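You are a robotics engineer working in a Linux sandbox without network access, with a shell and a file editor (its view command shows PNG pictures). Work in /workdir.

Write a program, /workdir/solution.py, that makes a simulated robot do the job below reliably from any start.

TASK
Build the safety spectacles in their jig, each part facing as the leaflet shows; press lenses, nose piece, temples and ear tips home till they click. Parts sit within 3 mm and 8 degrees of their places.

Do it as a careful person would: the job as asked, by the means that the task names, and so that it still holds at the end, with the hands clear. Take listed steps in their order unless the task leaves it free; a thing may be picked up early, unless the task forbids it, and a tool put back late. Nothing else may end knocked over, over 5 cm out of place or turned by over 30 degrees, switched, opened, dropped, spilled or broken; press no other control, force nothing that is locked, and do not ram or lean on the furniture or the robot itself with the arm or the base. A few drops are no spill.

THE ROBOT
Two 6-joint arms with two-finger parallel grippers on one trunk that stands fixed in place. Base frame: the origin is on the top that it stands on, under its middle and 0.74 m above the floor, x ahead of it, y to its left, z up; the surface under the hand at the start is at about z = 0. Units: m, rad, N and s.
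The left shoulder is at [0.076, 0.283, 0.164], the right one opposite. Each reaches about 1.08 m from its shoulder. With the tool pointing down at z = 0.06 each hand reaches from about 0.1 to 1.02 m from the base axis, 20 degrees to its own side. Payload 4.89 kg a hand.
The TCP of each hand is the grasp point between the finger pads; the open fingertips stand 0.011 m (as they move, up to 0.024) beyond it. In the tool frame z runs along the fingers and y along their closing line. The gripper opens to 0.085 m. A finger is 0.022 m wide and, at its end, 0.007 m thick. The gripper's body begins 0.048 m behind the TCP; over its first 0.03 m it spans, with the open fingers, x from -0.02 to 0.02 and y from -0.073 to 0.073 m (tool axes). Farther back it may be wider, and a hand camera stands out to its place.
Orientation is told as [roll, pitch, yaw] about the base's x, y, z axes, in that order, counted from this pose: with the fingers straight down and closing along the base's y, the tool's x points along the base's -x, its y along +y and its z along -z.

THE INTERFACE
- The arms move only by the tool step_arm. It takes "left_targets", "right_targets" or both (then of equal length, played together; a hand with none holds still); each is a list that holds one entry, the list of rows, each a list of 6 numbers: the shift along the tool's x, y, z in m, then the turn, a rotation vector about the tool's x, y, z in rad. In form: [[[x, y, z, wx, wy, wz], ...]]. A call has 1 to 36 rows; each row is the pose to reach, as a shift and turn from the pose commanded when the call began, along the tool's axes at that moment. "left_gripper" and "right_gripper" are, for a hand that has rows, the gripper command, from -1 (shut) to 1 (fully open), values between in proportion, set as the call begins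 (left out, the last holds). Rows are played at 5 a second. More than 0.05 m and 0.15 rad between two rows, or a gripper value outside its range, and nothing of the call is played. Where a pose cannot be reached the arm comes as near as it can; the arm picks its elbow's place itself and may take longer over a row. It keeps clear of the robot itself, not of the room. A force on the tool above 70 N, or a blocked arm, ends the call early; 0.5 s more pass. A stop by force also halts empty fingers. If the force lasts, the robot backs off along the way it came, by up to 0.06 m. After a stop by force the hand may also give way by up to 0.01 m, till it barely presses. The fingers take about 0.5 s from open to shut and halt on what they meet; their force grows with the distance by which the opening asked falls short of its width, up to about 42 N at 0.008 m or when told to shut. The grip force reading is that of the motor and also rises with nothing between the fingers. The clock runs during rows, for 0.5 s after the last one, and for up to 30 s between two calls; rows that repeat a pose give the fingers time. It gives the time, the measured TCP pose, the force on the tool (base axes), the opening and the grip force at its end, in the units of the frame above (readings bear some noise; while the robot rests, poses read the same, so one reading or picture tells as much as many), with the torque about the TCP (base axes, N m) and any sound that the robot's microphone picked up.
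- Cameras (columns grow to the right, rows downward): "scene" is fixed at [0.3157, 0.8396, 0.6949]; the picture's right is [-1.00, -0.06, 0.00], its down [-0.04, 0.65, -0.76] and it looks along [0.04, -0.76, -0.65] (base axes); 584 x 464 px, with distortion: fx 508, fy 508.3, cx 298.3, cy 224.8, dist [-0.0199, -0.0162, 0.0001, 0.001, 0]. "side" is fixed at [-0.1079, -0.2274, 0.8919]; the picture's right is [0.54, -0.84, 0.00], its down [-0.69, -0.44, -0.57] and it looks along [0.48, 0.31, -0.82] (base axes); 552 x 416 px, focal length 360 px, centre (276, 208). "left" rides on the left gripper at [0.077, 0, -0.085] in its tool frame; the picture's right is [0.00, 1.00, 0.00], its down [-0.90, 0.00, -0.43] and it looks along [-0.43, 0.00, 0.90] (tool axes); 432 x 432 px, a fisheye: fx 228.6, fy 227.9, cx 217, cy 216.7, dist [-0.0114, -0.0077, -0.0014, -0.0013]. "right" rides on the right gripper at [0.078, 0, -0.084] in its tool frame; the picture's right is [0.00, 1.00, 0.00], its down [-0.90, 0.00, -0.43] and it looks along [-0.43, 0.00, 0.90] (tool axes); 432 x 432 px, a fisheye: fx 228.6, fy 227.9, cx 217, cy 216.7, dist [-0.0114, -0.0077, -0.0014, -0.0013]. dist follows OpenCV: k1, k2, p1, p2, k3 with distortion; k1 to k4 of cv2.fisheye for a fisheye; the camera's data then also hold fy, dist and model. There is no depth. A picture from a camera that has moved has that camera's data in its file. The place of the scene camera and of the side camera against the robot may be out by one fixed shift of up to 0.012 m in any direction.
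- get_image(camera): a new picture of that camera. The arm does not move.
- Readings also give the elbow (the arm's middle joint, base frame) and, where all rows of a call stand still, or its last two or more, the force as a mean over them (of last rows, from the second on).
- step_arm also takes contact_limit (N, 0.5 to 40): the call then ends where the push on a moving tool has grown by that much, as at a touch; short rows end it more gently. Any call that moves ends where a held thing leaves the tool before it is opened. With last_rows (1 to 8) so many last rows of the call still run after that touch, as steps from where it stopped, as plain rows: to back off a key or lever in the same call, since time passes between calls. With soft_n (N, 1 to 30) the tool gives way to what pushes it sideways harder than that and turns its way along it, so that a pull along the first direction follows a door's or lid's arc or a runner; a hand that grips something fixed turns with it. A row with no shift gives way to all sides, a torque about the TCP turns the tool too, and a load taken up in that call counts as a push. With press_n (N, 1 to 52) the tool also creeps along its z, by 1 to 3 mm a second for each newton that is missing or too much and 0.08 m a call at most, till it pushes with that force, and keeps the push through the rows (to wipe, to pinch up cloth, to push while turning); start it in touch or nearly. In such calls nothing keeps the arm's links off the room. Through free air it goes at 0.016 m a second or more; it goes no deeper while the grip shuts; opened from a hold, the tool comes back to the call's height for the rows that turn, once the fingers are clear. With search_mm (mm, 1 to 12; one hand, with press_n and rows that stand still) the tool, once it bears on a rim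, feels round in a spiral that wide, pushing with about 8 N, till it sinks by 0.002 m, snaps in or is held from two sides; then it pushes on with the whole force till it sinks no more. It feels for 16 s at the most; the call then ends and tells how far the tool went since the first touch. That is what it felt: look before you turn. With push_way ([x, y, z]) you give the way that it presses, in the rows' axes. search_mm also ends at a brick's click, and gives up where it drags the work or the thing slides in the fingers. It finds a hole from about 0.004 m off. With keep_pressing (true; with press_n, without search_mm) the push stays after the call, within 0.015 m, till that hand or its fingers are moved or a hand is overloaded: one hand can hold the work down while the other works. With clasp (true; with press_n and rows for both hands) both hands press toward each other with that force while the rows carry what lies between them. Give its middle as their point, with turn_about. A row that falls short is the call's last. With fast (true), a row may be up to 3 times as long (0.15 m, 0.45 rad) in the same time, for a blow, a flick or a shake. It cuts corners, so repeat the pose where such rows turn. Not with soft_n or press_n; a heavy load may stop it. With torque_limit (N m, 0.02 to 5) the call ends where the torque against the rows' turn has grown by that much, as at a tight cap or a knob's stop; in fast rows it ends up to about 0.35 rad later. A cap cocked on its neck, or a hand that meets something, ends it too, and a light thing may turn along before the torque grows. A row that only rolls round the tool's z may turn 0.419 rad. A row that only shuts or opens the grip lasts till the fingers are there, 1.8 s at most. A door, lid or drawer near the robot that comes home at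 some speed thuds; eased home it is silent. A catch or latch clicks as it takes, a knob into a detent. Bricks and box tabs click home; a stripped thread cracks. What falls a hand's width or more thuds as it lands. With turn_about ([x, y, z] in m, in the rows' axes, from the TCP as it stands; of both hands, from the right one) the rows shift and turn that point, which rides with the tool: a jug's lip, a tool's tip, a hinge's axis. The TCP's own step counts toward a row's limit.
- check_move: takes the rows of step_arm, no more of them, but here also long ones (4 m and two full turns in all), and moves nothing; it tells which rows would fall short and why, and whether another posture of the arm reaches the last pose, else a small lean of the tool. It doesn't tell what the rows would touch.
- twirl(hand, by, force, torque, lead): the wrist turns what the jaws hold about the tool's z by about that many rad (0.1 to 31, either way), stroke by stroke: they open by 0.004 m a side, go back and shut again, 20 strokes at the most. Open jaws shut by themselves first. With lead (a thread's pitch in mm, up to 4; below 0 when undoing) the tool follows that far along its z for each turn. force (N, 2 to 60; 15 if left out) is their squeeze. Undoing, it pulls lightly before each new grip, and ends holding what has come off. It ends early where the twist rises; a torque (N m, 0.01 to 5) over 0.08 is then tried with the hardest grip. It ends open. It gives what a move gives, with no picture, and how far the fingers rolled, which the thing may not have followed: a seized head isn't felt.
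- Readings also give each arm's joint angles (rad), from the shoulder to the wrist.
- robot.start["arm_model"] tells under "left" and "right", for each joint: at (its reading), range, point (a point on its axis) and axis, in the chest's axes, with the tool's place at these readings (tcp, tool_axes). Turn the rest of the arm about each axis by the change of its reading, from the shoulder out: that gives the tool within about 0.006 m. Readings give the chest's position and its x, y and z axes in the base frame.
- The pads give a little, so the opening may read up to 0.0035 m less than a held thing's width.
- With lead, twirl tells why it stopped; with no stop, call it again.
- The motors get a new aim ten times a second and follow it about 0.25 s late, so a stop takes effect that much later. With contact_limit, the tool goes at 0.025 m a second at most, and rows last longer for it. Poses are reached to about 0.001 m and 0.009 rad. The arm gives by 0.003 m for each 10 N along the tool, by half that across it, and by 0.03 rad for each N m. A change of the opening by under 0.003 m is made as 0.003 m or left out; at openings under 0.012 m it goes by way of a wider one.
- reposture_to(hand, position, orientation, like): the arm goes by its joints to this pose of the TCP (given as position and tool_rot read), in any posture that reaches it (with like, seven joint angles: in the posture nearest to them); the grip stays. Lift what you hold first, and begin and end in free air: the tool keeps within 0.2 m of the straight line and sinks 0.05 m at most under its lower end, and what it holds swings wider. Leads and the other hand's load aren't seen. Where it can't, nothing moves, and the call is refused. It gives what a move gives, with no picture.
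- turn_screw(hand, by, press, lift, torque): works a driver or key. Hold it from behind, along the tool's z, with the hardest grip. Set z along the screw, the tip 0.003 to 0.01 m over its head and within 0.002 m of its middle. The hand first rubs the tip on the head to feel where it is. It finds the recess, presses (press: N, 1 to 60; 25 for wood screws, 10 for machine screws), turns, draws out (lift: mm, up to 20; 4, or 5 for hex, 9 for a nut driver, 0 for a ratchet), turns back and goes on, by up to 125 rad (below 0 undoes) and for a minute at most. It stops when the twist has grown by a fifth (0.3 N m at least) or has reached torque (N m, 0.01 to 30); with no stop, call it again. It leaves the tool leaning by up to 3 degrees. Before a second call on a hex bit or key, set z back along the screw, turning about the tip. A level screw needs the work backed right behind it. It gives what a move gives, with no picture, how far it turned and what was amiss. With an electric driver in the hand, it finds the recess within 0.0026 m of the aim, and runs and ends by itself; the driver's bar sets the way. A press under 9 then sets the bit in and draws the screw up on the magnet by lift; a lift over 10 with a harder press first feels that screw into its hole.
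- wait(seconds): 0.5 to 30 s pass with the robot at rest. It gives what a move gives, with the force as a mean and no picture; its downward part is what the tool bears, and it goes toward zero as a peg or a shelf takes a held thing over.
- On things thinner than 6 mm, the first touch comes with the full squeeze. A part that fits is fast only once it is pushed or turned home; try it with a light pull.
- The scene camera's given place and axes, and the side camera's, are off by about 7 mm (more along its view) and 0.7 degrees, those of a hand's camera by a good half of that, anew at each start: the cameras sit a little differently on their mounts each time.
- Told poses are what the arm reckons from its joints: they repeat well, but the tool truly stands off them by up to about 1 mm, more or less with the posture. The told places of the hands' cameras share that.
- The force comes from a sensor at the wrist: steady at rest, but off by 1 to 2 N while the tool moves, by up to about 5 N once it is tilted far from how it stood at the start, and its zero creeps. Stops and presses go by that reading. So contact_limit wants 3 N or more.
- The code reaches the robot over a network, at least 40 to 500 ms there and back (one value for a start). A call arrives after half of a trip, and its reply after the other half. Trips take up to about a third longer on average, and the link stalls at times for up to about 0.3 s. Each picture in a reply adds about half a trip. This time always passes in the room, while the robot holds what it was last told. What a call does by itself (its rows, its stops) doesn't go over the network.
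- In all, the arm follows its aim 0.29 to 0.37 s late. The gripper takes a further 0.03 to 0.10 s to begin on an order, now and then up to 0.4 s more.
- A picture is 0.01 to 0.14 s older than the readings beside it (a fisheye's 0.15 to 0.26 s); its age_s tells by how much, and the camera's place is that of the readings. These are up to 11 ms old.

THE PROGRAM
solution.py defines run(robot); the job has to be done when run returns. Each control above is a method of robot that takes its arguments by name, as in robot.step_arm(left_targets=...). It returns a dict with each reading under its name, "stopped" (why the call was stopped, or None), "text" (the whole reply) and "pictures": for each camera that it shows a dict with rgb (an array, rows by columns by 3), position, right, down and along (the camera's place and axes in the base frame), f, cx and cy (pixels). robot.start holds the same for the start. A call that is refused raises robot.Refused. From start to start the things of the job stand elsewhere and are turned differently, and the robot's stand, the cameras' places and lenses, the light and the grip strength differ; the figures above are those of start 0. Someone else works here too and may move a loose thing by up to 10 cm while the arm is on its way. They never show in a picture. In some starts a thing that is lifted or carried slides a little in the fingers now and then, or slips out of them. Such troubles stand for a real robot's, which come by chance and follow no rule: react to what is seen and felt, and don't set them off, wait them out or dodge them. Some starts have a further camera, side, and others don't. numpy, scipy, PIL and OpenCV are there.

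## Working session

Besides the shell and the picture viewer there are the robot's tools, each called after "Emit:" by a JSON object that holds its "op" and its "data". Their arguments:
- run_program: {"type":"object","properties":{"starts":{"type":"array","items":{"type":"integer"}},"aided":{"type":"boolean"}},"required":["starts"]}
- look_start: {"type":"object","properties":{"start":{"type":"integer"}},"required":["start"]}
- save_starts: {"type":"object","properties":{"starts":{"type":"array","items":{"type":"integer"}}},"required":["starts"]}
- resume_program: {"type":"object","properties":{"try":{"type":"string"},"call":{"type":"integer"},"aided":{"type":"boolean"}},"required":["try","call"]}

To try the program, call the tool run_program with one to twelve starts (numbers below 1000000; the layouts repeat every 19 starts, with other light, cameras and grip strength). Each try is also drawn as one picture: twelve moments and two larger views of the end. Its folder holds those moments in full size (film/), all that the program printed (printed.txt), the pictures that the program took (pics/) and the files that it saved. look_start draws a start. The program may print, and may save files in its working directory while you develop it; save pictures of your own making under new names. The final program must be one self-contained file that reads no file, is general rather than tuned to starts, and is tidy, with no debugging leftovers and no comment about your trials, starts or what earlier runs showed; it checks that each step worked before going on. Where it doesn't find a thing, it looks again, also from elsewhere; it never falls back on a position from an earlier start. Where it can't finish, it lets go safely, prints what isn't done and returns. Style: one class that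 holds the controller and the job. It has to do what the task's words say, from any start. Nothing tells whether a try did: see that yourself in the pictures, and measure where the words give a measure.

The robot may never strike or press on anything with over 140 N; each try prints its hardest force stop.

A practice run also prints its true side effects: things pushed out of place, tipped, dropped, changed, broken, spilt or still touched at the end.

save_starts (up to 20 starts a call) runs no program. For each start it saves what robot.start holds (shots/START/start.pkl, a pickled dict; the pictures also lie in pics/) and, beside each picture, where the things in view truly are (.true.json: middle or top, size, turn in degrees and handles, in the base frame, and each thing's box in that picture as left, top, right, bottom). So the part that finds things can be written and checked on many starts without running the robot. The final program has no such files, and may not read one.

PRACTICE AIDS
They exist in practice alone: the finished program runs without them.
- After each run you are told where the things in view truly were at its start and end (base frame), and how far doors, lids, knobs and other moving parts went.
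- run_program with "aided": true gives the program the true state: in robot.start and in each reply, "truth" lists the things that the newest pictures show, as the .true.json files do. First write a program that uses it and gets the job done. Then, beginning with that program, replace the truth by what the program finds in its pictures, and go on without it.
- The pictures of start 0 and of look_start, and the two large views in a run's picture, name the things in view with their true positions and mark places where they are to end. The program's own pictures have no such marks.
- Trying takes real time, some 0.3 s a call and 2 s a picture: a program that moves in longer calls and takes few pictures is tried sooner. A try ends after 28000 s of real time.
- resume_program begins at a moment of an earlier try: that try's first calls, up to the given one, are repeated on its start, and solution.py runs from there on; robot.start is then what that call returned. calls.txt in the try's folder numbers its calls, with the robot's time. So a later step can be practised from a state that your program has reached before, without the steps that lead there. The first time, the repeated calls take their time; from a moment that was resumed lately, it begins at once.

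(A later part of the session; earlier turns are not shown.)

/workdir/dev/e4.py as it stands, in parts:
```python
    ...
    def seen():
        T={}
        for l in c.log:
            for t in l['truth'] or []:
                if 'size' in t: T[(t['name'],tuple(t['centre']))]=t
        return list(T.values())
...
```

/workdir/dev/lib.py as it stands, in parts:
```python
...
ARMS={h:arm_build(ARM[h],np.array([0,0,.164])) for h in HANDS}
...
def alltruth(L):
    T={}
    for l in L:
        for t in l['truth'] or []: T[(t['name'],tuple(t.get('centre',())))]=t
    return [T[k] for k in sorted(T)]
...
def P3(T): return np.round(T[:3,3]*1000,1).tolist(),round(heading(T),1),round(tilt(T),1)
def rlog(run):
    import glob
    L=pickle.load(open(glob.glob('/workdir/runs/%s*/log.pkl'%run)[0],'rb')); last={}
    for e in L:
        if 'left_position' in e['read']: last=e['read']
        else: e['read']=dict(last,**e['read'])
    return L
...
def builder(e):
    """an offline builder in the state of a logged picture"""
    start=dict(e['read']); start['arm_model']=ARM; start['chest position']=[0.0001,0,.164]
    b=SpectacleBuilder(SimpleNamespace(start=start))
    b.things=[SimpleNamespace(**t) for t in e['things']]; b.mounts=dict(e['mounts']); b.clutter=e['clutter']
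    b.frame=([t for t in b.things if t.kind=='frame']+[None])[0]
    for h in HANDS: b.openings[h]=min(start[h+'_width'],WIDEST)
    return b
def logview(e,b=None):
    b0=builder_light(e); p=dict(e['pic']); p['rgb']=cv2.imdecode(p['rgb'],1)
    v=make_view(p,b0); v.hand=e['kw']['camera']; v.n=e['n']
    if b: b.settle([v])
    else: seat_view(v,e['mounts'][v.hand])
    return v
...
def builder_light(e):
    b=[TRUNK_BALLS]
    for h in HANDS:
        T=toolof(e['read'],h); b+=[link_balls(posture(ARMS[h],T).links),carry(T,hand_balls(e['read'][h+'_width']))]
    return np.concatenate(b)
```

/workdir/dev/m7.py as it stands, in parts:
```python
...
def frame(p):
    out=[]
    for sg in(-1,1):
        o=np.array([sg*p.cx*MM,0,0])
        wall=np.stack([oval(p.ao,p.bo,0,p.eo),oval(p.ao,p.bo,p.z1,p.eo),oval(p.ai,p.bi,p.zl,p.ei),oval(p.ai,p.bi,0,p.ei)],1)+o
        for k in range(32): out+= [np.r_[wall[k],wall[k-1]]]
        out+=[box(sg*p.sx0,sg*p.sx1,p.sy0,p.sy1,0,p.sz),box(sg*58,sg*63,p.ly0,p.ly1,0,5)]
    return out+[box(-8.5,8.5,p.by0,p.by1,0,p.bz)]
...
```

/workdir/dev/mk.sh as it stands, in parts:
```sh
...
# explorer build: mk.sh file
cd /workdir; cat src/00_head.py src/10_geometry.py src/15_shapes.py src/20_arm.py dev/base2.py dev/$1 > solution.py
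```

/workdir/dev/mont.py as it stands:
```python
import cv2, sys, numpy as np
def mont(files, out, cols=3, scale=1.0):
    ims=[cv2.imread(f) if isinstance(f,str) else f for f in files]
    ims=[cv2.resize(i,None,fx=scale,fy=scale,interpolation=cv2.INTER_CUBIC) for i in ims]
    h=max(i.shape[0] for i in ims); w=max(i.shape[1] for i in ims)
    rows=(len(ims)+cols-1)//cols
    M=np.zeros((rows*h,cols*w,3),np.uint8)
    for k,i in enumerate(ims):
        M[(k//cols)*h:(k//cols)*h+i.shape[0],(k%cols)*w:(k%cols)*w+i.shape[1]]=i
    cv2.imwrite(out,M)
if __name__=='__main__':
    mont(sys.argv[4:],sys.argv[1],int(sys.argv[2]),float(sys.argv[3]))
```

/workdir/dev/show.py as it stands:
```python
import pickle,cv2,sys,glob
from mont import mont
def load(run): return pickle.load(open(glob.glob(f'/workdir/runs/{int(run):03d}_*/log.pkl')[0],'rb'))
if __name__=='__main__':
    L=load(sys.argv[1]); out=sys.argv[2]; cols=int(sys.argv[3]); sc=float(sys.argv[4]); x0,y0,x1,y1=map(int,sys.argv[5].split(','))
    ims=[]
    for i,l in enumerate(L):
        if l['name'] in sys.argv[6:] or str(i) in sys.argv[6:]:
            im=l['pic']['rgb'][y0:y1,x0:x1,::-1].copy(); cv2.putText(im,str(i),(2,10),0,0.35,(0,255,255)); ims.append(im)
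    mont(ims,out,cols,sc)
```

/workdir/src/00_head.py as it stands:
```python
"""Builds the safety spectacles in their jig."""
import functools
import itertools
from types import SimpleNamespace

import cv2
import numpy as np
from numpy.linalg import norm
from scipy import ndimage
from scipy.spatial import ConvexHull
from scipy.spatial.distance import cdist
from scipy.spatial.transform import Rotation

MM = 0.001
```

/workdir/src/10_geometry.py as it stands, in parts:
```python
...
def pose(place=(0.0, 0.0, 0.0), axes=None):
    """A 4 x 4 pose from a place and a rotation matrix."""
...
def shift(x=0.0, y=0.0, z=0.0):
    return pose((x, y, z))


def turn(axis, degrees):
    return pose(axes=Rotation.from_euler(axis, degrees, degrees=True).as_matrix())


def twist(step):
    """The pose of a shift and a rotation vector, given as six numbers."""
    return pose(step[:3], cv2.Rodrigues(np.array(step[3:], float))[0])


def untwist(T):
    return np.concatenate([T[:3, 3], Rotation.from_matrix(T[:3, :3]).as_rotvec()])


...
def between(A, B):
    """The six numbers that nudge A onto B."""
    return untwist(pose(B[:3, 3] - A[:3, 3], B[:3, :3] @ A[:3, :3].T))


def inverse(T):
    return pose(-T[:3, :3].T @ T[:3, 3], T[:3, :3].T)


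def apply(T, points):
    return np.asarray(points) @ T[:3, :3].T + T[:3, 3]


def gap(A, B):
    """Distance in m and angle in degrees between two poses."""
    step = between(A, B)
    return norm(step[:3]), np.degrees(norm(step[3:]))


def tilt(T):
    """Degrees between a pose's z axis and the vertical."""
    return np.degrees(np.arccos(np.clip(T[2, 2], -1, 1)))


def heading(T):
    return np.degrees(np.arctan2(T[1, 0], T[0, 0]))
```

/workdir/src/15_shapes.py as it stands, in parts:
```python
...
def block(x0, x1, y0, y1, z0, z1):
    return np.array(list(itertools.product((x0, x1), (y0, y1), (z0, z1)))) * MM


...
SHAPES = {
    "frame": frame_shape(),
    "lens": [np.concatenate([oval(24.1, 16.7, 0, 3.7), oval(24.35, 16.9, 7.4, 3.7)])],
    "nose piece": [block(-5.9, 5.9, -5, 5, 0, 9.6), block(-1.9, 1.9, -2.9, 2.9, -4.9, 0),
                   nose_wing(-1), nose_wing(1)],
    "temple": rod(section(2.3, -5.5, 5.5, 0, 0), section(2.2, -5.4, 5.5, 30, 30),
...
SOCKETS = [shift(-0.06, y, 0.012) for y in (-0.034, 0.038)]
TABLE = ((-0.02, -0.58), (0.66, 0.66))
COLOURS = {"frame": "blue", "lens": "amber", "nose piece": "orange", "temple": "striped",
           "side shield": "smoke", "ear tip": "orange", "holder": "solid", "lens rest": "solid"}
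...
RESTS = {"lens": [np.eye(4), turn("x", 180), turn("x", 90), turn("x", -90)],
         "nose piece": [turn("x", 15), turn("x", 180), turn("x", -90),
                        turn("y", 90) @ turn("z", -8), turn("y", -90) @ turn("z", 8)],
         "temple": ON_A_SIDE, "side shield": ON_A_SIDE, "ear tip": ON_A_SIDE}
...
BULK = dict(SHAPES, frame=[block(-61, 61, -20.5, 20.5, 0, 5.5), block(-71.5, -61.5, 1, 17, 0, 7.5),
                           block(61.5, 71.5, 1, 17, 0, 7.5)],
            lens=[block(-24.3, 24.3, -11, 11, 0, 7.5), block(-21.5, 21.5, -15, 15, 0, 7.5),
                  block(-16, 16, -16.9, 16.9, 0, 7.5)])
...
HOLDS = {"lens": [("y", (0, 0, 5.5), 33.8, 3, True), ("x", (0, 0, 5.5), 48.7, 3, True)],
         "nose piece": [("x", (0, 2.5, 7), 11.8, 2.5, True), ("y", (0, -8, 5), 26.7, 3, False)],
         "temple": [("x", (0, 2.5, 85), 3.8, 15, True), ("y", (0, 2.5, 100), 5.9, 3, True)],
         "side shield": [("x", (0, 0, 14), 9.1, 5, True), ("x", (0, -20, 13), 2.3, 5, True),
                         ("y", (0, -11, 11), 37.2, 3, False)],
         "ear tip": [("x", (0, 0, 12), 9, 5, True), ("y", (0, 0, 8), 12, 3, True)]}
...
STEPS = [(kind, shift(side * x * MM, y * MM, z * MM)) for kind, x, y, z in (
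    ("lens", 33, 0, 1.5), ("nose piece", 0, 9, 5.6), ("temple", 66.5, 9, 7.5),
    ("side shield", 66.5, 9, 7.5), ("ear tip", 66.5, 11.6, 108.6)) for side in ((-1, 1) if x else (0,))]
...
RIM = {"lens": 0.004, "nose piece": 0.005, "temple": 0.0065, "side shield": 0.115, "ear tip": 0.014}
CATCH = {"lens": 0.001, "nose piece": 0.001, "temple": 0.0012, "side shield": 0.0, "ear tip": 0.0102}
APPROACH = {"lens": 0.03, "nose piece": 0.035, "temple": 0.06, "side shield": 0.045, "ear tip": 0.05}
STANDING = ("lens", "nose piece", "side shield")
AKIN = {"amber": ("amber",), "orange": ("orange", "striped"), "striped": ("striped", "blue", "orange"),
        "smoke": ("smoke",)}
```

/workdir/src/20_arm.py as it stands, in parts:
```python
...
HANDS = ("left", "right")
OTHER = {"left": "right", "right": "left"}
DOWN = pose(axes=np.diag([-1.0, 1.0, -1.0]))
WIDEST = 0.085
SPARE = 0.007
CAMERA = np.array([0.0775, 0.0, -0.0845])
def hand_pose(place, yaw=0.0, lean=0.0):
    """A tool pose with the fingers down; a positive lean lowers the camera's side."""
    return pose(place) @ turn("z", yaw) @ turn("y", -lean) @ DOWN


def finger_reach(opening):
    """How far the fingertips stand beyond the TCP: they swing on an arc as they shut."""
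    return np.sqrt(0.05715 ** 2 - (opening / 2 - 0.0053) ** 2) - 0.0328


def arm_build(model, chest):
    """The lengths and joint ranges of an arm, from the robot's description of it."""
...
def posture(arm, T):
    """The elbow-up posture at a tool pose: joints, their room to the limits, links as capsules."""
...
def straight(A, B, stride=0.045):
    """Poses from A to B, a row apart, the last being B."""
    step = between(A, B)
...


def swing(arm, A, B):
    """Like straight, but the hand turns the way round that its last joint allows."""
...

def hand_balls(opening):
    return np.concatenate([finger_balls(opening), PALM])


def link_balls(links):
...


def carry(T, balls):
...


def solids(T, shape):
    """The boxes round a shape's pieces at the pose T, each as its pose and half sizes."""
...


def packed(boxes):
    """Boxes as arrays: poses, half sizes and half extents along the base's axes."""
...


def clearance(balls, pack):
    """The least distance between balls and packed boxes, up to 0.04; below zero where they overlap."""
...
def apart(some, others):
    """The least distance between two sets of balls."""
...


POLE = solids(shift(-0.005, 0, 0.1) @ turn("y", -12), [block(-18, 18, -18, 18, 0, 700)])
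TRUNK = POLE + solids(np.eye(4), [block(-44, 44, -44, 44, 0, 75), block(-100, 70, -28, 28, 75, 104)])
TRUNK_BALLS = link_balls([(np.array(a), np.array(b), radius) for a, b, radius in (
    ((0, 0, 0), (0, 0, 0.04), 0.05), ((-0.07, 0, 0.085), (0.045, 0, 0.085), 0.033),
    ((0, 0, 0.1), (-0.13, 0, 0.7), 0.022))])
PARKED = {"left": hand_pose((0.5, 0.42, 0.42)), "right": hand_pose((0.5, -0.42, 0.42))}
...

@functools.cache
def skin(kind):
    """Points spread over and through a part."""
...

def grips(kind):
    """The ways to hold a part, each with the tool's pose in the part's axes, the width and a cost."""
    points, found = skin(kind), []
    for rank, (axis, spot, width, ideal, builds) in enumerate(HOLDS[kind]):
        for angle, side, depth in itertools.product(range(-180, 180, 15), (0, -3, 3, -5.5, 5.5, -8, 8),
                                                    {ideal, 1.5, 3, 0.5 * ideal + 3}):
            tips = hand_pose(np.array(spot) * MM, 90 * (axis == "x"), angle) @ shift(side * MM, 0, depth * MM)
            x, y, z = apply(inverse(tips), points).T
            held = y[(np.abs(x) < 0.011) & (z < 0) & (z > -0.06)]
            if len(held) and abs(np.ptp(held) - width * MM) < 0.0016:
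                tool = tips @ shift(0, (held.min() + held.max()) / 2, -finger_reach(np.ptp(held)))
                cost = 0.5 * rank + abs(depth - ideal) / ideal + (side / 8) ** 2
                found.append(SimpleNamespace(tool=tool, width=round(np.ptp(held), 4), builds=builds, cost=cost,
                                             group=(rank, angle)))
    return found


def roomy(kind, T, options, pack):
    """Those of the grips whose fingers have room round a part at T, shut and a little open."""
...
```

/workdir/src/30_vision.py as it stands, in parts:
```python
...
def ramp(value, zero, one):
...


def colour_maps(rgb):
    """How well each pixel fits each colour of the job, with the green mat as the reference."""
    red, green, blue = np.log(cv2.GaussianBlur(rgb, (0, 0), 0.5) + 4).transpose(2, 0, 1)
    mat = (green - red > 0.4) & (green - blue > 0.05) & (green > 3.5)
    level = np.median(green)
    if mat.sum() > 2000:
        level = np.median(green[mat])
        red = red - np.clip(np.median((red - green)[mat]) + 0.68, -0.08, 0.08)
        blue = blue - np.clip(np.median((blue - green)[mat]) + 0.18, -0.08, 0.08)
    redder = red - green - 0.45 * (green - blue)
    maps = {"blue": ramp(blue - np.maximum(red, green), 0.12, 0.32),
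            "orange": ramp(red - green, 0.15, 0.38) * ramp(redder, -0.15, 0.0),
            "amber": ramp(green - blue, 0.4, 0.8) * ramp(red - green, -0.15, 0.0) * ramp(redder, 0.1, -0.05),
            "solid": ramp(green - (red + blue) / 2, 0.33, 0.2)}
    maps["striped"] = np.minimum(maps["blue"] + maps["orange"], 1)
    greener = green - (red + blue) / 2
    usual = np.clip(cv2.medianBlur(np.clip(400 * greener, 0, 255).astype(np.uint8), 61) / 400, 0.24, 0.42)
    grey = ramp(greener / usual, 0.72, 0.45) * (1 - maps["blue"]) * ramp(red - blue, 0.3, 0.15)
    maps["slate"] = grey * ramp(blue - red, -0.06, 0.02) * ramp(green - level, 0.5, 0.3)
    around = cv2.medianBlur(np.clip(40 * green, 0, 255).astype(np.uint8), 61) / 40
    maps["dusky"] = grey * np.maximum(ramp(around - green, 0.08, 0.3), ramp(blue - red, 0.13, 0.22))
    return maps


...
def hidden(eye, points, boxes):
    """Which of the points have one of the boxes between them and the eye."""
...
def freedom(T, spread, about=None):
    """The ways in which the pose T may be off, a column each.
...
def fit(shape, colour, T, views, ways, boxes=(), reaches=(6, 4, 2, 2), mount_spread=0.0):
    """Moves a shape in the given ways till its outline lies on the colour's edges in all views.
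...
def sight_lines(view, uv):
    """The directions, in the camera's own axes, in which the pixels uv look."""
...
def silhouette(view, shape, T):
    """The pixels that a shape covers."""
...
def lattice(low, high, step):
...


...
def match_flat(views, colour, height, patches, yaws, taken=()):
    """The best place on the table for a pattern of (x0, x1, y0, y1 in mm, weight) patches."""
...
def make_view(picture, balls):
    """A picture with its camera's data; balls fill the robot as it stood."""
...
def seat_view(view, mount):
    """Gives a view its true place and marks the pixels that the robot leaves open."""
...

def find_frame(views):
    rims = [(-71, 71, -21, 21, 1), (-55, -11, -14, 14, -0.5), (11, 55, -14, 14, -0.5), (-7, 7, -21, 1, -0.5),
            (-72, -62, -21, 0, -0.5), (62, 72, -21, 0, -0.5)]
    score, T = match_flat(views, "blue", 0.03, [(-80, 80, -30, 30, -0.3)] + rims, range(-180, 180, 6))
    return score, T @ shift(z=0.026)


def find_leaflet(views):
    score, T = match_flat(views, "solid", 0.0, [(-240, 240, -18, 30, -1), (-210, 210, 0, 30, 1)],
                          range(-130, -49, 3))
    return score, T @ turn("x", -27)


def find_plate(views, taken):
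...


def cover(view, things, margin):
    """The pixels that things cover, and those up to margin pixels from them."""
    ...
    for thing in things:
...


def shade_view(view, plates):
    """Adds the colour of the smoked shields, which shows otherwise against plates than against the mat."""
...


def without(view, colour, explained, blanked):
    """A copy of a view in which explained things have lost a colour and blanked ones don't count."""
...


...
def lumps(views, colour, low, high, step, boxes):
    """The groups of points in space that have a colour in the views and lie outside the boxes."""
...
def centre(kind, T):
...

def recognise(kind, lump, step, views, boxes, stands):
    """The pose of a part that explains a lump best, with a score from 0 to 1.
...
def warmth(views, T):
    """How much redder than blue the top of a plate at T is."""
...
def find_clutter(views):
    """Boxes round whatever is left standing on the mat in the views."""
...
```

View /workdir/v/a.png

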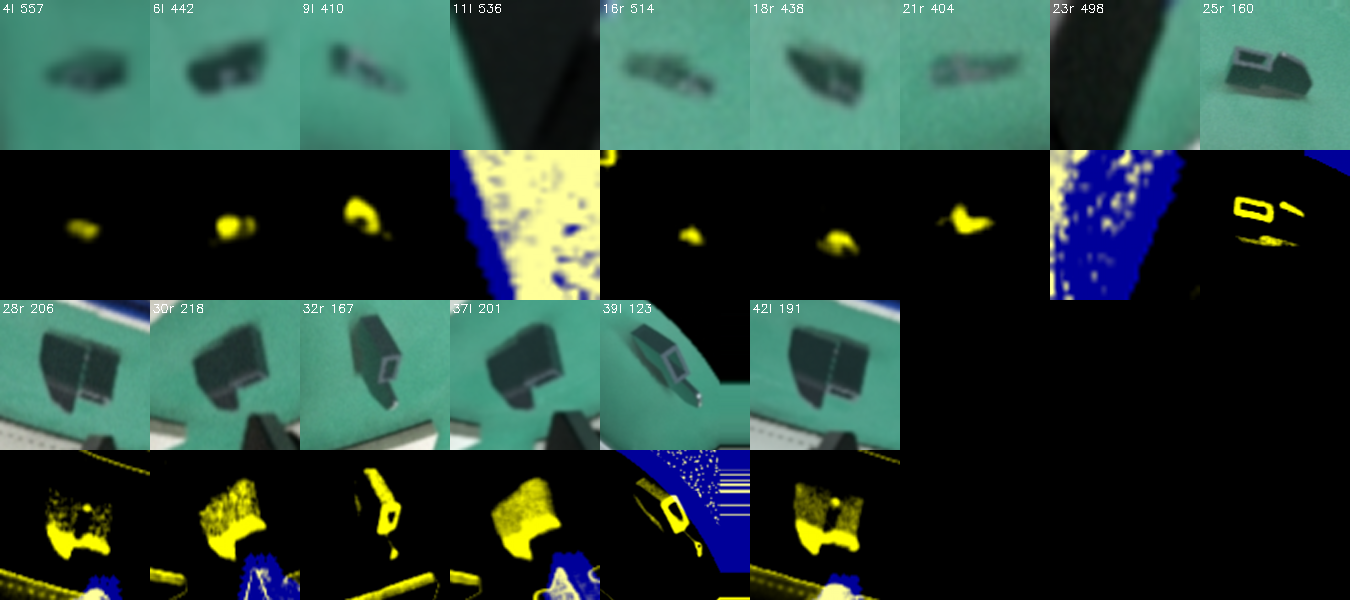

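```bash
cd /workdir/dev && cat >> lib.py <<'E'
NM={'safety lens':'lens','safety frame temple':'temple','safety frame front':'frame','temple holder':'holder'}
def truepose(t):
    k=NM.get(t['name'],t['name']); T=turn('z',t['yaw'])
    if k=='nose piece' and t['tilt']==15: T=T@turn('x',15)
    T[:3,3]=np.array(t['centre'])-centre(k,T)+([0,0,.003] if k=='temple' else 0); return T
E
cat > h1.py <<'E'
from lib import *
S=[];M=[]
for run in ('018','019_start1','019_start2','019_start3'):
    L=rlog(run); P=[x for x in L if 'pic' in x and x['n']<100]; b=builder(P[-1]); tr=[t for t in alltruth([x['read'] for x in P[:8]]) if t['name']=='side shield']
    for x in P:
        v=logview(x,b); red,green,blue=np.log(cv2.GaussianBlur(v.rgb,(0,0),.5)+4).transpose(2,0,1)
        mat=(green-red>.4)&(green-blue>.05)&(green>3.5)
        red=red-np.clip(np.median((red-green)[mat])+.68,-.08,.08); blue=blue-np.clip(np.median((blue-green)[mat])+.18,-.08,.08)
        greener=green-(red+blue)/2
        usual=np.clip(cv2.medianBlur(np.clip(400*greener,0,255).astype(np.uint8),61)/400,.24,.42)
        around=cv2.medianBlur(np.clip(40*green,0,255).astype(np.uint8),61)/40
        F=np.dstack([greener/usual,around-green,blue-red])
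        sh=np.zeros(v.open.shape,np.uint8)
        for t in tr:
            if apply(inverse(v.camera),t['centre'])[2]>.05: sh|=silhouette(v,SHAPES['side shield'],truepose(t))
        oth=cover(v,[t for t in b.things if t.kind!='side shield'],3)
        uv=np.dstack(np.meshgrid(np.arange(432.),np.arange(432.))); d=sight_lines(v,uv)@v.camera[:3,:3].T; g=v.camera[:3,3]+d*(v.camera[2,3]/np.maximum(-d[...,2],1e-3))[...,None]
        on=(g[...,0]>.05)&(g[...,0]<.5)&(abs(g[...,1])<.45)&(v.open>0)&(oth==0)
        k=np.ones((3,3),np.uint8)
        s=F[on&(cv2.erode(sh,k)>0)]; S.append(s[np.random.permutation(len(s))[:150]]); M.append(F[on&(cv2.dilate(sh,k,iterations=4)==0)][::7])
S=np.concatenate(S);M=np.concatenate(M); print(len(S),len(M))
xe=np.arange(-.2,1.61,.1); ye=np.array([-1,-.4,-.2,0,.1,.2,.3,.4,.5,.6,.7,.8,.9,1,1.2,1.5,3])
for A,sc in((S,1e3),(M,1e4)):
    H=np.histogram2d(A[:,1],A[:,0],(ye,xe))[0]/len(A)*sc
    print('dark\\sat '+' '.join('%4.1f'%x for x in xe[:-1]))
    for y,r in zip(ye,H): print('%7.1f  '%y+' '.join('%4d'%round(x) if x>=.5 else '   .' for x in r))
E
python h1.py
```

```text
7086 714931
dark\sat -0.2 -0.1  0.0  0.1  0.2  0.3  0.4  0.5  0.6  0.7  0.8  0.9  1.0  1.1  1.2  1.3  1.4  1.5
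   -1.0     .    .    .    .    .    .    .    .    .    .    .    .    .    .    .    .    .    .
   -0.4     .    .    .    .    .    1    .    .    .    .    .    .    .    .    .    .    .    .
   -0.2     .    .    1    5    6    6    2    1    1    1    1    1    .    .    .    .    .    .
    0.0     .    .    .    6    7    6    3    2    1    1    2    3    1    .    1    .    .    .
    0.1     .    .    1    3   18   14   13    7    6    5    4    3    1    1    1    .    .    .
    0.2     .    .    1    7   19   17   14   11    8    7    8    6    2    1    .    .    .    .
    0.3     1    .    1    8   43   24   16   15   13    9    9    5    2    1    .    .    .    .
    0.4     .    .    2   12   57   43   22   18   13    8    7    4    3    1    .    .    .    .
    0.5     1    .    3   13   50   41   15   14    6    4    6    5    2    .    .    .    .    .
    0.6     .    .    .    3   26   22   10    4    4    3    7    4    3    .    .    .    .    .
    0.7     .    .    .    2    4    7    5    2    4    6    6    3    3    1    .    .    .    .
    0.8     .    .    .    .    1    1    3   10   16   10    4    3    6    2    .    .    .    .
    0.9     .    .    .    1    2    1    2    6    7   16    6    3    1    .    .    .    .    .
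    1.0     .    .    .    .    .    .    4   10   13    4    .    .    .    .    .    .    .    .
    1.2     .    .    .    .    .    .    .    .    .    .    .    .    .    .    .    .    .    .
    1.5     .    .    .    .    .    .    .    .    .    .    .    .    .    .    .    .    .    .
dark\sat -0.2 -0.1  0.0  0.1  0.2  0.3  0.4  0.5  0.6  0.7  0.8  0.9  1.0  1.1  1.2  1.3  1.4  1.5
   -1.0     .    .    .    .    .    .    .    .    .    .    .    1    2    3    3    1    1    1
   -0.4     .    .    .    .    .    .    .    .    .    .    .    3    6    7    4    1    1    1
   -0.2     .    .    .    .    .    .    .    .    .    1   33 1861 3149 1300  467   89   13    9
    0.0     .    .    .    .    .    .    .    .    .    1    5  337 1110  635  262   63   13    5
    0.1     .    .    .    .    .    .    .    .    .    .    2   40  140   75   33    7    2    1
    0.2     .    .    .    .    .    .    .    .    .    .    2   12   36   23   10    2    1    .
    0.3     .    .    .    .    .    .    .    .    .    .    1    5   12    9    4    1    .    .
    0.4     .    1    .    .    .    .    .    .    .    .    1    2    4    4    3    1    .    .
    0.5     .    1    .    .    .    .    .    .    .    .    .    1    3    2    1    1    .    .
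    0.6     .    1    .    .    .    .    .    .    .    .    .    1    2    1    1    .    .    .
    0.7     .    1    .    .    .    .    .    .    .    .    .    1    1    1    1    .    .    .
    0.8     .    1    .    .    .    .    .    .    .    .    .    .    1    1    1    .    .    .
    0.9     .    1    .    .    .    .    .    .    .    .    .    .    1    1    .    .    .    .
    1.0     .    1    1    1    .    .    .    .    .    .    .    1    1    1    .    .    .    .
    1.2     .    2    1    1    .    .    .    .    .    .    .    .    .    .    .    .    .    .
    1.5     1    1    1    1    1    1    1    1    1    .    .    .    .    .    .    .    .    .
```

```bash
cd /workdir && cp src/40_robot.py dev/40_v1.py && python - <<'E'
p='src/30_vision.py'; s=open(p).read()
old=s[s.index('    grey = ramp(greener'):s.index('    return maps')]
new='''    darker = cv2.medianBlur(np.clip(40 * green, 0, 255).astype(np.uint8), 61) / 40 - green
    grey = (ramp(greener / usual - 0.35 * np.clip(darker, 0, 0.8), 0.78, 0.55)
            * (1 - maps["blue"]) * ramp(red - blue, 0.3, 0.15))
    maps["slate"] = grey * ramp(blue - red, -0.06, 0.02) * ramp(green - level, 0.5, 0.3)
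    maps["dusky"] = grey * np.maximum(ramp(darker, 0.08, 0.3), ramp(blue - red, 0.13, 0.22))
'''
s=s.replace(old,new); open(p,'w').write(s)
p='src/00_head.py'; s=open(p).read()
s=s.replace("import itertools\n","import itertools\nimport re\n"); open(p,'w').write(s)
E
cat > src/40_robot.py <<'E'


# ---------------------------------------------------------------- the robot and its job

class SpectacleBuilder:
    """Finds the parts with the hand cameras and builds them into the frame, one by one.

    A step that goes wrong raises RuntimeError; build then looks at the table again and repeats it.
    """

    def __init__(self, robot):
        self.robot, self.reading = robot, robot.start
        chest = np.array(robot.start["chest position"])
        self.arms = {hand: arm_build(robot.start["arm_model"][hand], chest) for hand in HANDS}
        self.aims = {hand: self.tool(hand) for hand in HANDS}
        self.openings = {hand: WIDEST for hand in HANDS}
        self.mounts = {hand: np.eye(4) for hand in HANDS}
        self.things, self.frame, self.jig, self.held = [], None, None, None
        self.clutter = solids(np.eye(4), [block(300, 900, -900, 900, 0, 268)])
        self.refused, self.mirages = [], []
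        self.snapped, self.surveys = False, 0

    # ------------------------------------------------------------ moving

    def tool(self, hand):
        axes = Rotation.from_euler("xyz", self.reading[hand + "_tool_rot"]).as_matrix()
        return pose(self.reading[hand + "_position"], axes) @ DOWN

    def rows(self, hand, poses):
        """Poses as the rows of a call, with turns that run on past half a turn."""
        rows = [untwist(inverse(self.aims[hand]) @ T) for T in poses]
        for before, row in zip(rows, rows[1:]):
            whole = 2 * np.pi * row[3:] / (norm(row[3:]) + 1e-12)
            row[3:] = min((row[3:] + count * whole for count in (0, -1, 1)), key=lambda one: norm(one - before[3:]))
        return {hand + "_targets": [[row.tolist() for row in rows]]}

    def play(self, hand, poses, **limits):
        """Plays poses as rows and tells whether they ran to their end without a stop."""
        for first in range(0, len(poses), 20):
            some = poses[first:first + 20]
            self.reading = self.robot.step_arm(
                **self.rows(hand, some), **{hand + "_gripper": 2 * self.openings[hand] / WIDEST - 1}, **limits)
            self.snapped |= "snap" in self.reading["text"]
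            short = "out of reach" in self.reading["text"] and gap(self.tool(hand), some[-1])[0] > 0.003
            self.aims[hand] = self.tool(hand) if self.reading["stopped"] or short else some[-1]
            self.check_hold()
            if self.reading["stopped"]:
                return False
            if short:
                raise RuntimeError(f"the {hand} hand cannot get there")
        return True

    def check_hold(self):
        plan = self.held
        if plan and not self.snapped and (self.reading[plan.hand + "_width"] < 0.5 * plan.width
                                          or "left the tool" in (self.reading["stopped"] or "")):
            self.forget(plan.part)
            self.held = None
            raise RuntimeError(f"the {plan.part.kind} slipped out of the fingers")

    def move(self, hand, poses):
        """Plays poses in free air and checks that the tool arrives."""
        done = self.play(hand, poses + poses[-1:] * 2)
        distance, angle = gap(self.tool(hand), poses[-1])
        if not done or distance > 0.008 or angle > 3:
            raise RuntimeError(f"the {hand} hand was held up on its way")

    def line(self, hand, T, stride=0.015):
        self.move(hand, straight(self.aims[hand], T, stride))

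    def rise(self, hand, height, stride=0.01):
        self.line(hand, shift(z=height) @ self.aims[hand], stride)

    def feel(self, hand, T, stride, force=4):
        """Moves straight to T and tells whether a touch ended the move before."""
        return not self.play(hand, straight(self.aims[hand], T, stride) + [T], contact_limit=force)

    def descend(self, hand, T, height):
        """Goes from where the tool reads to a height over T; the way down takes up the joints' play."""
        self.aims[hand] = self.tool(hand)
        self.play(hand, straight(self.aims[hand], shift(z=height) @ T, 0.005))

    def set_fingers(self, hand, opening):
        if opening != self.openings[hand]:
            self.openings[hand] = opening
            self.play(hand, [self.aims[hand]] * 3)

    # ------------------------------------------------------------ keeping clear

    def boxes(self, *skipped):
        """Boxes round all that is known to stand on the table."""
        return [box for thing in self.things if not any(thing is other for other in skipped)
                for box in solids(thing.pose, BULK[thing.kind])]

    def body(self, hand, T, opening):
        return np.concatenate([link_balls(posture(self.arms[hand], T).links), carry(T, hand_balls(opening))])

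    def space(self, hand, *skipped, other_at=None):
        """What a hand has to keep clear of, with the other hand at other_at or where it is."""
        other = OTHER[hand]
        table = solids(np.eye(4), [block(-100, 1200, -1200, 1200, -100, 0)])
        return SimpleNamespace(
            hand=hand, pack=packed(table + TRUNK + self.clutter + self.boxes(*skipped)),
            other=self.body(other, self.aims[other] if other_at is None else other_at, self.openings[other]))

    def room(self, space, T, balls):
        """The clearance of a hand's balls at T, or -1 where the arm cannot take that pose."""
        arm = posture(self.arms[space.hand], T)
        if arm.room < 0.04 or any(hand == space.hand and norm((T - bad)[:3, 3]) < 0.012 and norm(T - bad) < 0.3
                                  for hand, bad in self.refused):
            return -1.0
        hand, wrist, upper = carry(T, balls), link_balls(arm.links[5:]), link_balls(arm.links[2:5])
        moving = np.concatenate([hand[hand[:, 3] > 0.003], wrist])
        if (apart(moving, link_balls(arm.links[:3])) < 0.028 or clearance(moving, POLE_PACK) < 0.026
                or apart(np.concatenate([moving, upper]), space.other) < 0.03):
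            return -1.0
        return min(clearance(hand, space.pack), clearance(np.concatenate([wrist, upper]), space.pack) - 0.003)

    def route(self, space, end, balls):
        """Poses that lead a hand to end, clear of everything, or None."""
        arm, start = self.arms[space.hand], self.aims[space.hand]
        ends = [(T[:3, 3], self.room(space, T, balls)) for T in (start, end)]

        def clear(way):
            for T in [T for before, after in zip(way, way[1:]) for T in straight(before, after, 0.02)][::-1]:
                needed = min([0.015] + [max(room, -0.005) - 0.001 + 0.15 * max(0, norm(T[:3, 3] - place) - 0.02)
                                        for place, room in ends])
                if self.room(space, T, balls) < needed and (ends[0][1] > -1 or gap(T, start)[0] > 0.04):
                    return False
            return True

        def at(T, height):
            return shift(z=max(0.0, height - T[2, 3])) @ T

        top = max(start[2, 3], end[2, 3])
        homes = [hand_pose((x, y * -arm.side, 0.34), yaw) for x, y in ((0.38, 0.2), (0.4, 0.0))
                 for yaw in (0, 90, -90)]
        options = [[at(start, height), at(end, height)] for height in
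                   (top, top + 0.04, top + 0.09, max(top, 0.26), max(top, 0.34))]
        options += [[at(start, top), aside, at(end, top)] for aside in
                    (shift(x=0.07) @ at(start, top), shift(x=0.07) @ at(end, top))]
        options += [[at(start, height), home, at(end, height)] for height in (top + 0.05, 0.3, top) for home in homes]
        for stops in options:
            way = [start]
            for stop in stops + [end]:
                if max(gap(way[-1], stop)) > 1e-4:
                    way += swing(arm, way[-1], stop)[:-1] + [stop]
            if clear(way) and self.permitted(space.hand, way[1:] or [end]):
                return way[1:] or [end]
        return None

    def permitted(self, hand, poses):
        """Asks the robot whether it would play poses, and remembers the first that it would not."""
        poses = poses[::-1][::len(poses) // 37 + 1][::-1]
        refusal = re.search(r"row (\d+):", self.robot.check_move(**self.rows(hand, poses))["text"])
        if refusal:
            self.refused.append((hand, poses[int(refusal[1]) - 1]))
        return not refusal

    def travel(self, hand, T, required=True):
        """Takes a hand, with what it holds, to T by a clear way and tells whether there was one."""
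        space, balls = self.space(hand), hand_balls(self.openings[hand])
        if self.held and self.held.hand == hand:
            points = apply(inverse(self.held.tool), skin(self.held.part.kind)[::5])
            balls = np.concatenate([hand_balls(self.held.width), np.pad(points, ((0, 0), (0, 1)))])
            space = self.space(hand, self.held.part)
        way = self.route(space, T, balls)
        if way is None and required:
            raise RuntimeError(f"no clear way for the {hand} hand")
        if way is not None:
            self.move(hand, way)
        return way is not None

    def park(self, hand):
        if gap(self.aims[hand], PARKED[hand])[0] > 0.02:
            self.travel(hand, PARKED[hand])

    # ------------------------------------------------------------ looking

    def look(self, hand):
        """A view from a hand's camera; fingers that hold a part are left to screens."""
        picture = self.robot.get_image(camera=hand)["pictures"][hand]
        balls = {side: self.body(side, self.tool(side), self.reading[side + "_width"]) for side in HANDS}
        if self.held:
            balls[self.held.hand] = balls[self.held.hand][balls[self.held.hand][:, 3] > 0.005]
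        view = make_view(picture, np.concatenate([TRUNK_BALLS, *balls.values()]))
        view.hand = hand
        self.settle([view])
        return view

    def screens(self, *skipped):
        """Boxes round all that may hide something from a camera."""
        fingers = solids(self.tool(self.held.hand), finger_blocks(self.held.width)) if self.held else []
        return self.boxes(*skipped) + TRUNK + fingers

    def settle(self, views):
        """Brings views into line with what is known of the cameras and the plates."""
        for view in views:
            seat_view(view, self.mounts[view.hand])
            shade_view(view, self.all_of("jig", "holder", "lens rest"))

    def all_of(self, *kinds, built=None):
        return [thing for thing in self.things if thing.kind in kinds and built in (None, thing.seat is not None)]

    def add(self, kind, T):
        self.things.append(SimpleNamespace(kind=kind, pose=T, seat=None, score=1.0))
        return self.things[-1]

    def forget(self, part):
        self.things = [thing for thing in self.things if thing is not part]

    def look_round(self, hand, thing, count, earlier=(), face=None, distance=0.13, slants=(12, 32, 50)):
        """Close views of a thing from well spread directions, by choice along the axis face."""
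        self.set_fingers(hand, WIDEST)
        space, balls, screens = self.space(hand), hand_balls(WIDEST), self.screens(thing)
        target, points = centre(thing.kind, thing.pose), skin(thing.kind)
        points = apply(thing.pose, points[::len(points) // 60])
        options, views = [], []
        for yaw, slant, farther in itertools.product(range(-180, 180, 30), slants, (0, 0.05, 0.11)):
            T = hand_pose(target, yaw, slant - 17)
            back = apply(turn("z", yaw) @ turn("y", -slant), (0, 0, 1.0))
            T[:3, 3] += back * (distance + farther) - T[:3, :3] @ CAMERA
            if self.room(space, T, balls) > 0.012:
                blocked = hidden(apply(T, CAMERA), points, screens).mean()
                facing = 0 if face is None else min(abs(back @ face), 0.6)
                options.append((T, back, facing - 5 * farther - 1.5 * blocked))
        seen_from = [view.camera[:3, 3] - target for view in earlier]

        def worth(option):
            T, back, merit = option
            novelty = min([1.1] + [np.arccos(np.clip(back @ way / norm(way), -1, 1)) for way in seen_from])
            rolls = [posture(self.arms[hand], one).joints[5] for one in (T, self.aims[hand])]
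            return merit + novelty - 0.05 * abs(rolls[0] - rolls[1])

        for _ in range(count + 6):
            if options and len(views) < count:
                T, back, _ = options.pop(int(np.argmax([worth(option) for option in options])))
                if self.travel(hand, T, required=False):
                    views.append(self.look(hand))
                    seen_from.append(back)
        return views

    def overview(self):
        """Views of the whole table from above by both hands, from other places each time."""
        views, aside = [], (0.0, 0.04, -0.04)[self.surveys % 3]
        self.surveys += 1
        for hand in sorted(HANDS, key=lambda hand: self.aims[hand][2, 3]):
            self.park(OTHER[hand])
            side = -self.arms[hand].side
            for x, y, yaw, lean in ((0.36, 0.36, 0, -15), (0.27, 0.1, -20, -5), (0.42, 0.1, -165, -8),
                                    (0.42, 0.3, -135, -12)):
                T = hand_pose((x + aside / 2, side * (y - aside), 0.3), side * (yaw + 400 * abs(aside)), lean)
                if self.travel(hand, T, required=False):
                    self.set_fingers(hand, WIDEST)
                    views.append(self.look(hand))
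        return views

    def calibrate(self, hand, views):
        """Finds how a camera sits on its hand, from its views of the frame."""
        views = [view for view in views if view.hand == hand]
        shape, T = SHAPES["frame"], self.frame.pose
        found = fit(shape, "blue", T, views, freedom(T, (15, 15, 0, 0, 0, 5)), (), (14, 10, 7, 5, 3, 2, 2),
                    [0.005, 0.005, 0.01, 0.01, 0.01, 0.01])
        self.note("calib", found, self.frame)
        if found.support < 0.4:
            raise RuntimeError(f"the {hand} camera does not see the frame clearly")
        self.mounts[hand] = self.mounts[hand] @ found.mount
        self.place_frame(found.pose)
        self.settle(views)

    def place_frame(self, T):
        self.frame.pose, self.jig.pose = T, T @ shift(z=-JIG_HEIGHT)
        for thing in self.things:
            if thing.seat is not None:
                thing.pose = T @ thing.seat

    def get_bearings(self):
        """Finds the frame, calibrates both cameras on it and takes stock of the table."""
        self.things = []
        views = self.overview()
        self.frame, self.jig = self.add("frame", np.eye(4)), self.add("jig", np.eye(4))
        for hand in HANDS:
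            own = [view for view in views if view.hand == hand]
            rough = find_frame(own)
            either = [fit(SHAPES["frame"], "blue", T, own, freedom(T, (20, 20, 10, 0, 0, 5)), (), (8, 5, 3))
                      for T in (rough, rough @ turn("z", 180))]
            self.frame.pose = in_jig(max(either, key=lambda found: found.support).pose)
            self.calibrate(hand, own)
        self.take_stock(views)
        for hand in HANDS[::-1]:
            self.park(OTHER[hand])
            views += self.look_round(hand, self.frame, 4, distance=0.125)
            self.calibrate(hand, views)
        self.take_stock(views)

    def take_stock(self, views):
        """Finds the leaflet, the plates, the loose parts and other obstacles in views of the table."""
        self.things = [self.frame, self.jig] + self.all_of(*HOLDS, built=True)
        leaflet = self.add("leaflet", find_leaflet(views))
        taken = solids(self.jig.pose, BULK["jig"][:1])
        taken += solids(leaflet.pose @ turn("x", 27), [block(-220, 220, 0, 400, 0, 1)])
        plates = []
        for _ in range(3):
            score, T = find_plate(views, taken)
            found = fit(SHAPES["holder"][:1], "solid", T, views, freedom(T, (5, 5, 0, 0, 0, 3)), self.boxes())
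            plates.append((score + found.support, found.pose))
            taken += solids(T, BULK["holder"][:1])
        plates = [T for _, T in sorted(plates, key=lambda plate: -plate[0])[:2]]
        for kind, T in zip(("lens rest", "holder"), sorted(plates, key=lambda T: warmth(views, T))):
            self.add(kind, self.facing_on(T))
        self.settle(views)
        for kind in ("lens", "ear tip", "nose piece", "temple", "side shield"):
            wanted = sum(step == kind for step, _ in STEPS) - len(self.all_of(kind))
            if wanted:
                found = [(score - 0.3 * sum(step == kind and norm(centre(kind, T) - place) < 0.02
                                            for step, place in self.mirages), T)
                         for score, T in self.search(kind, views, (*TABLE[0], 0.002), TABLE[1], 0.004)]
                for score, T in sorted(found, key=lambda one: -one[0])[:wanted]:
                    self.add(kind, T).score = score
        self.clutter = find_clutter([without(view, "solid", self.things, ()) for view in views])

    def facing_on(self, T):
        """Of the two headings of a thing that looks alike from both ends, that nearer to the frame's."""
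        return T if T[:3, 0] @ self.frame.pose[:3, 0] > 0 else T @ turn("z", 180)

    def search(self, kind, views, low, high, step, skipped=None):
        """Scored poses, best first, at which the views show a part that is not known yet."""
        colour = COLOURS[kind]
        akin = [thing for thing in self.things if thing is not skipped and COLOURS.get(thing.kind) in AKIN[colour]]
        views = [without(view, colour, akin, self.all_of("leaflet")) for view in views]
        boxes, found = self.screens(skipped), []
        stands = [holder.pose @ socket @ turn("z", yaw) for holder in self.all_of("holder") for socket in SOCKETS
                  for yaw in (0, 180) if kind == "temple"]
        for lump in lumps(views, colour, low, (*high[:2], TALLEST[kind]), step, boxes):
            if (np.ptp(lump, axis=0).max() < 0.05 + np.ptp(skin(kind), axis=0).max()
                    and all(norm((lump.mean(0) - arm.base)[:2]) > 0.1 for arm in self.arms.values())):
                score, T = recognise(kind, lump, step, views, boxes, stands)
                if score > 0.3:
                    found.append((score, T))
        found.sort(key=lambda one: -one[0])
        return [(score, T) for rank, (score, T) in enumerate(found)
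                if all(norm(centre(kind, T) - centre(kind, better)) > 0.012 for _, better in found[:rank])]

    def examine(self, hand, part):
        """Measures a loose part in close views, which it returns."""
        kind, middle, views = part.kind, centre(part.kind, part.pose), []
        face = part.pose[:3, 0] if kind in ("side shield", "temple", "ear tip") else None
        reach, distance = (0.075, 0.17) if kind == "temple" else (0.05, 0.13)
        for count in (3, 2):
            views += self.look_round(hand, part, count, views, face, distance)
            found = self.search(kind, views, (*(middle[:2] - reach), 0.001), middle + reach, 0.0025, part)
            found = [(score - 4 * norm(centre(kind, T) - middle), score, T) for score, T in found if score > 0.55]
            if found:
                _, part.score, part.pose = max(found, key=lambda one: one[0])
                self.refine(part, views)
                return views
        self.forget(part)
        self.mirages.append((kind, middle))
        raise RuntimeError(f"the {kind} is not where it was seen")

    def refine(self, part, views):
        """Fits a loose part's pose closely to views."""
        ways = freedom(part.pose, (2, 2, 2, 4, 4, 4), pose(centre(part.kind, part.pose)))
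        part.pose = fit(SHAPES[part.kind], COLOURS[part.kind], part.pose, views, ways, self.screens(part),
                        (4, 3, 2, 2)).pose

    def fit_frame(self, views):
        """Fits the frame and its temples, which have a little play in the jig, to views."""
        T, temples = in_jig(self.frame.pose), self.all_of("temple", built=True)
        shape = SHAPES["frame"] + [apply(temple.seat, piece) for temple in temples for piece in SHAPES["temple"]]
        lean = 0.3 if temples else 0.1
        found = fit(shape, "striped", T, views, freedom(T, (1.5, 1.5, 0.7, lean, lean, 0.7)),
                    self.screens(self.frame, self.jig, *temples), (6, 4, 2, 2))
        self.note("frame", found, self.frame)
        if found.count > 100 and found.support < 0.15:
            raise RuntimeError("the frame is not where it was")
        return found.pose

    # ------------------------------------------------------------ choosing a grip

    def passable(self, space, T, opening, height):
        """Whether a hand can come straight down to T from a height."""
        balls = hand_balls(opening)
        return all(self.room(space, shift(z=z) @ T, balls) > 0.0004
                   for z in np.linspace(0, height, int(height / 0.02) + 2))

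    def choose_grip(self, part, start, end, height, spaces, options):
        """The best hand and grip of the options to take a part from start and lower it from a height to end."""
        ends = [end, end @ turn("z", 180)] if part.kind == "lens" else [end]

        def cost(option):
            grip, roll, spare, end = option
            return (grip.cost + roll / 900 - 100 * spare + gap(start, end)[1] / 900
                    + sum(((180 - tilt(T @ grip.tool)) / 40) ** 2 for T in (start, end)))

        failures = {}
        for option in sorted(itertools.product(options, (0, 180), (2 * SPARE, SPARE), ends), key=cost):
            grip, roll, spare, end = option
            tool = grip.tool @ turn("z", roll)
            for space in spaces:
                key = space.hand, grip.group, roll, spare, id(end)
                if failures.get(key, 0) < 3:
                    if (self.passable(space, start @ tool, grip.width + spare, APPROACH[part.kind])
                            and self.passable(space, end @ tool, grip.width + SPARE, height)):
                        return SimpleNamespace(hand=space.hand, part=part, tool=tool, width=grip.width, end=end,
                                               opening=grip.width + spare, cost=cost(option), building=True)
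                    failures[key] = failures.get(key, 0) + 1
        return None

    def table_poses(self, part, goal, rest):
        """Poses on free spots of the table in which a part could rest on its way to the goal."""
        kind, size = part.kind, np.ptp(skin(part.kind), axis=0).max()
        around = packed(TRUNK + self.clutter + self.boxes(part))
        spots = [spot for spot in lattice((0.18, -0.34, 0.03), (0.46, 0.34, 0.03), 0.04).reshape(-1, 3)
                 if clearance(np.array([[*spot, 0.01 + size / 2]]), around) > 0.03]
        spots.sort(key=lambda spot: norm(2 * spot - goal[:3, 3] - part.pose[:3, 3]))
        for spot, yaw in itertools.product(spots[:15:3], (0, 45, -45, 90, -90, 135, -135, 180)):
            T = turn("z", heading(goal) + yaw) @ rest
            T[:3, 3] = (spot - centre(kind, T)) * [1, 1, 0]
            yield shift(z=-apply(T, skin(kind))[:, 2].min()) @ T

    def plan(self, part, goal, hands):
        """A grip that takes a part to its goal or, failing that, to a better place to take it from."""
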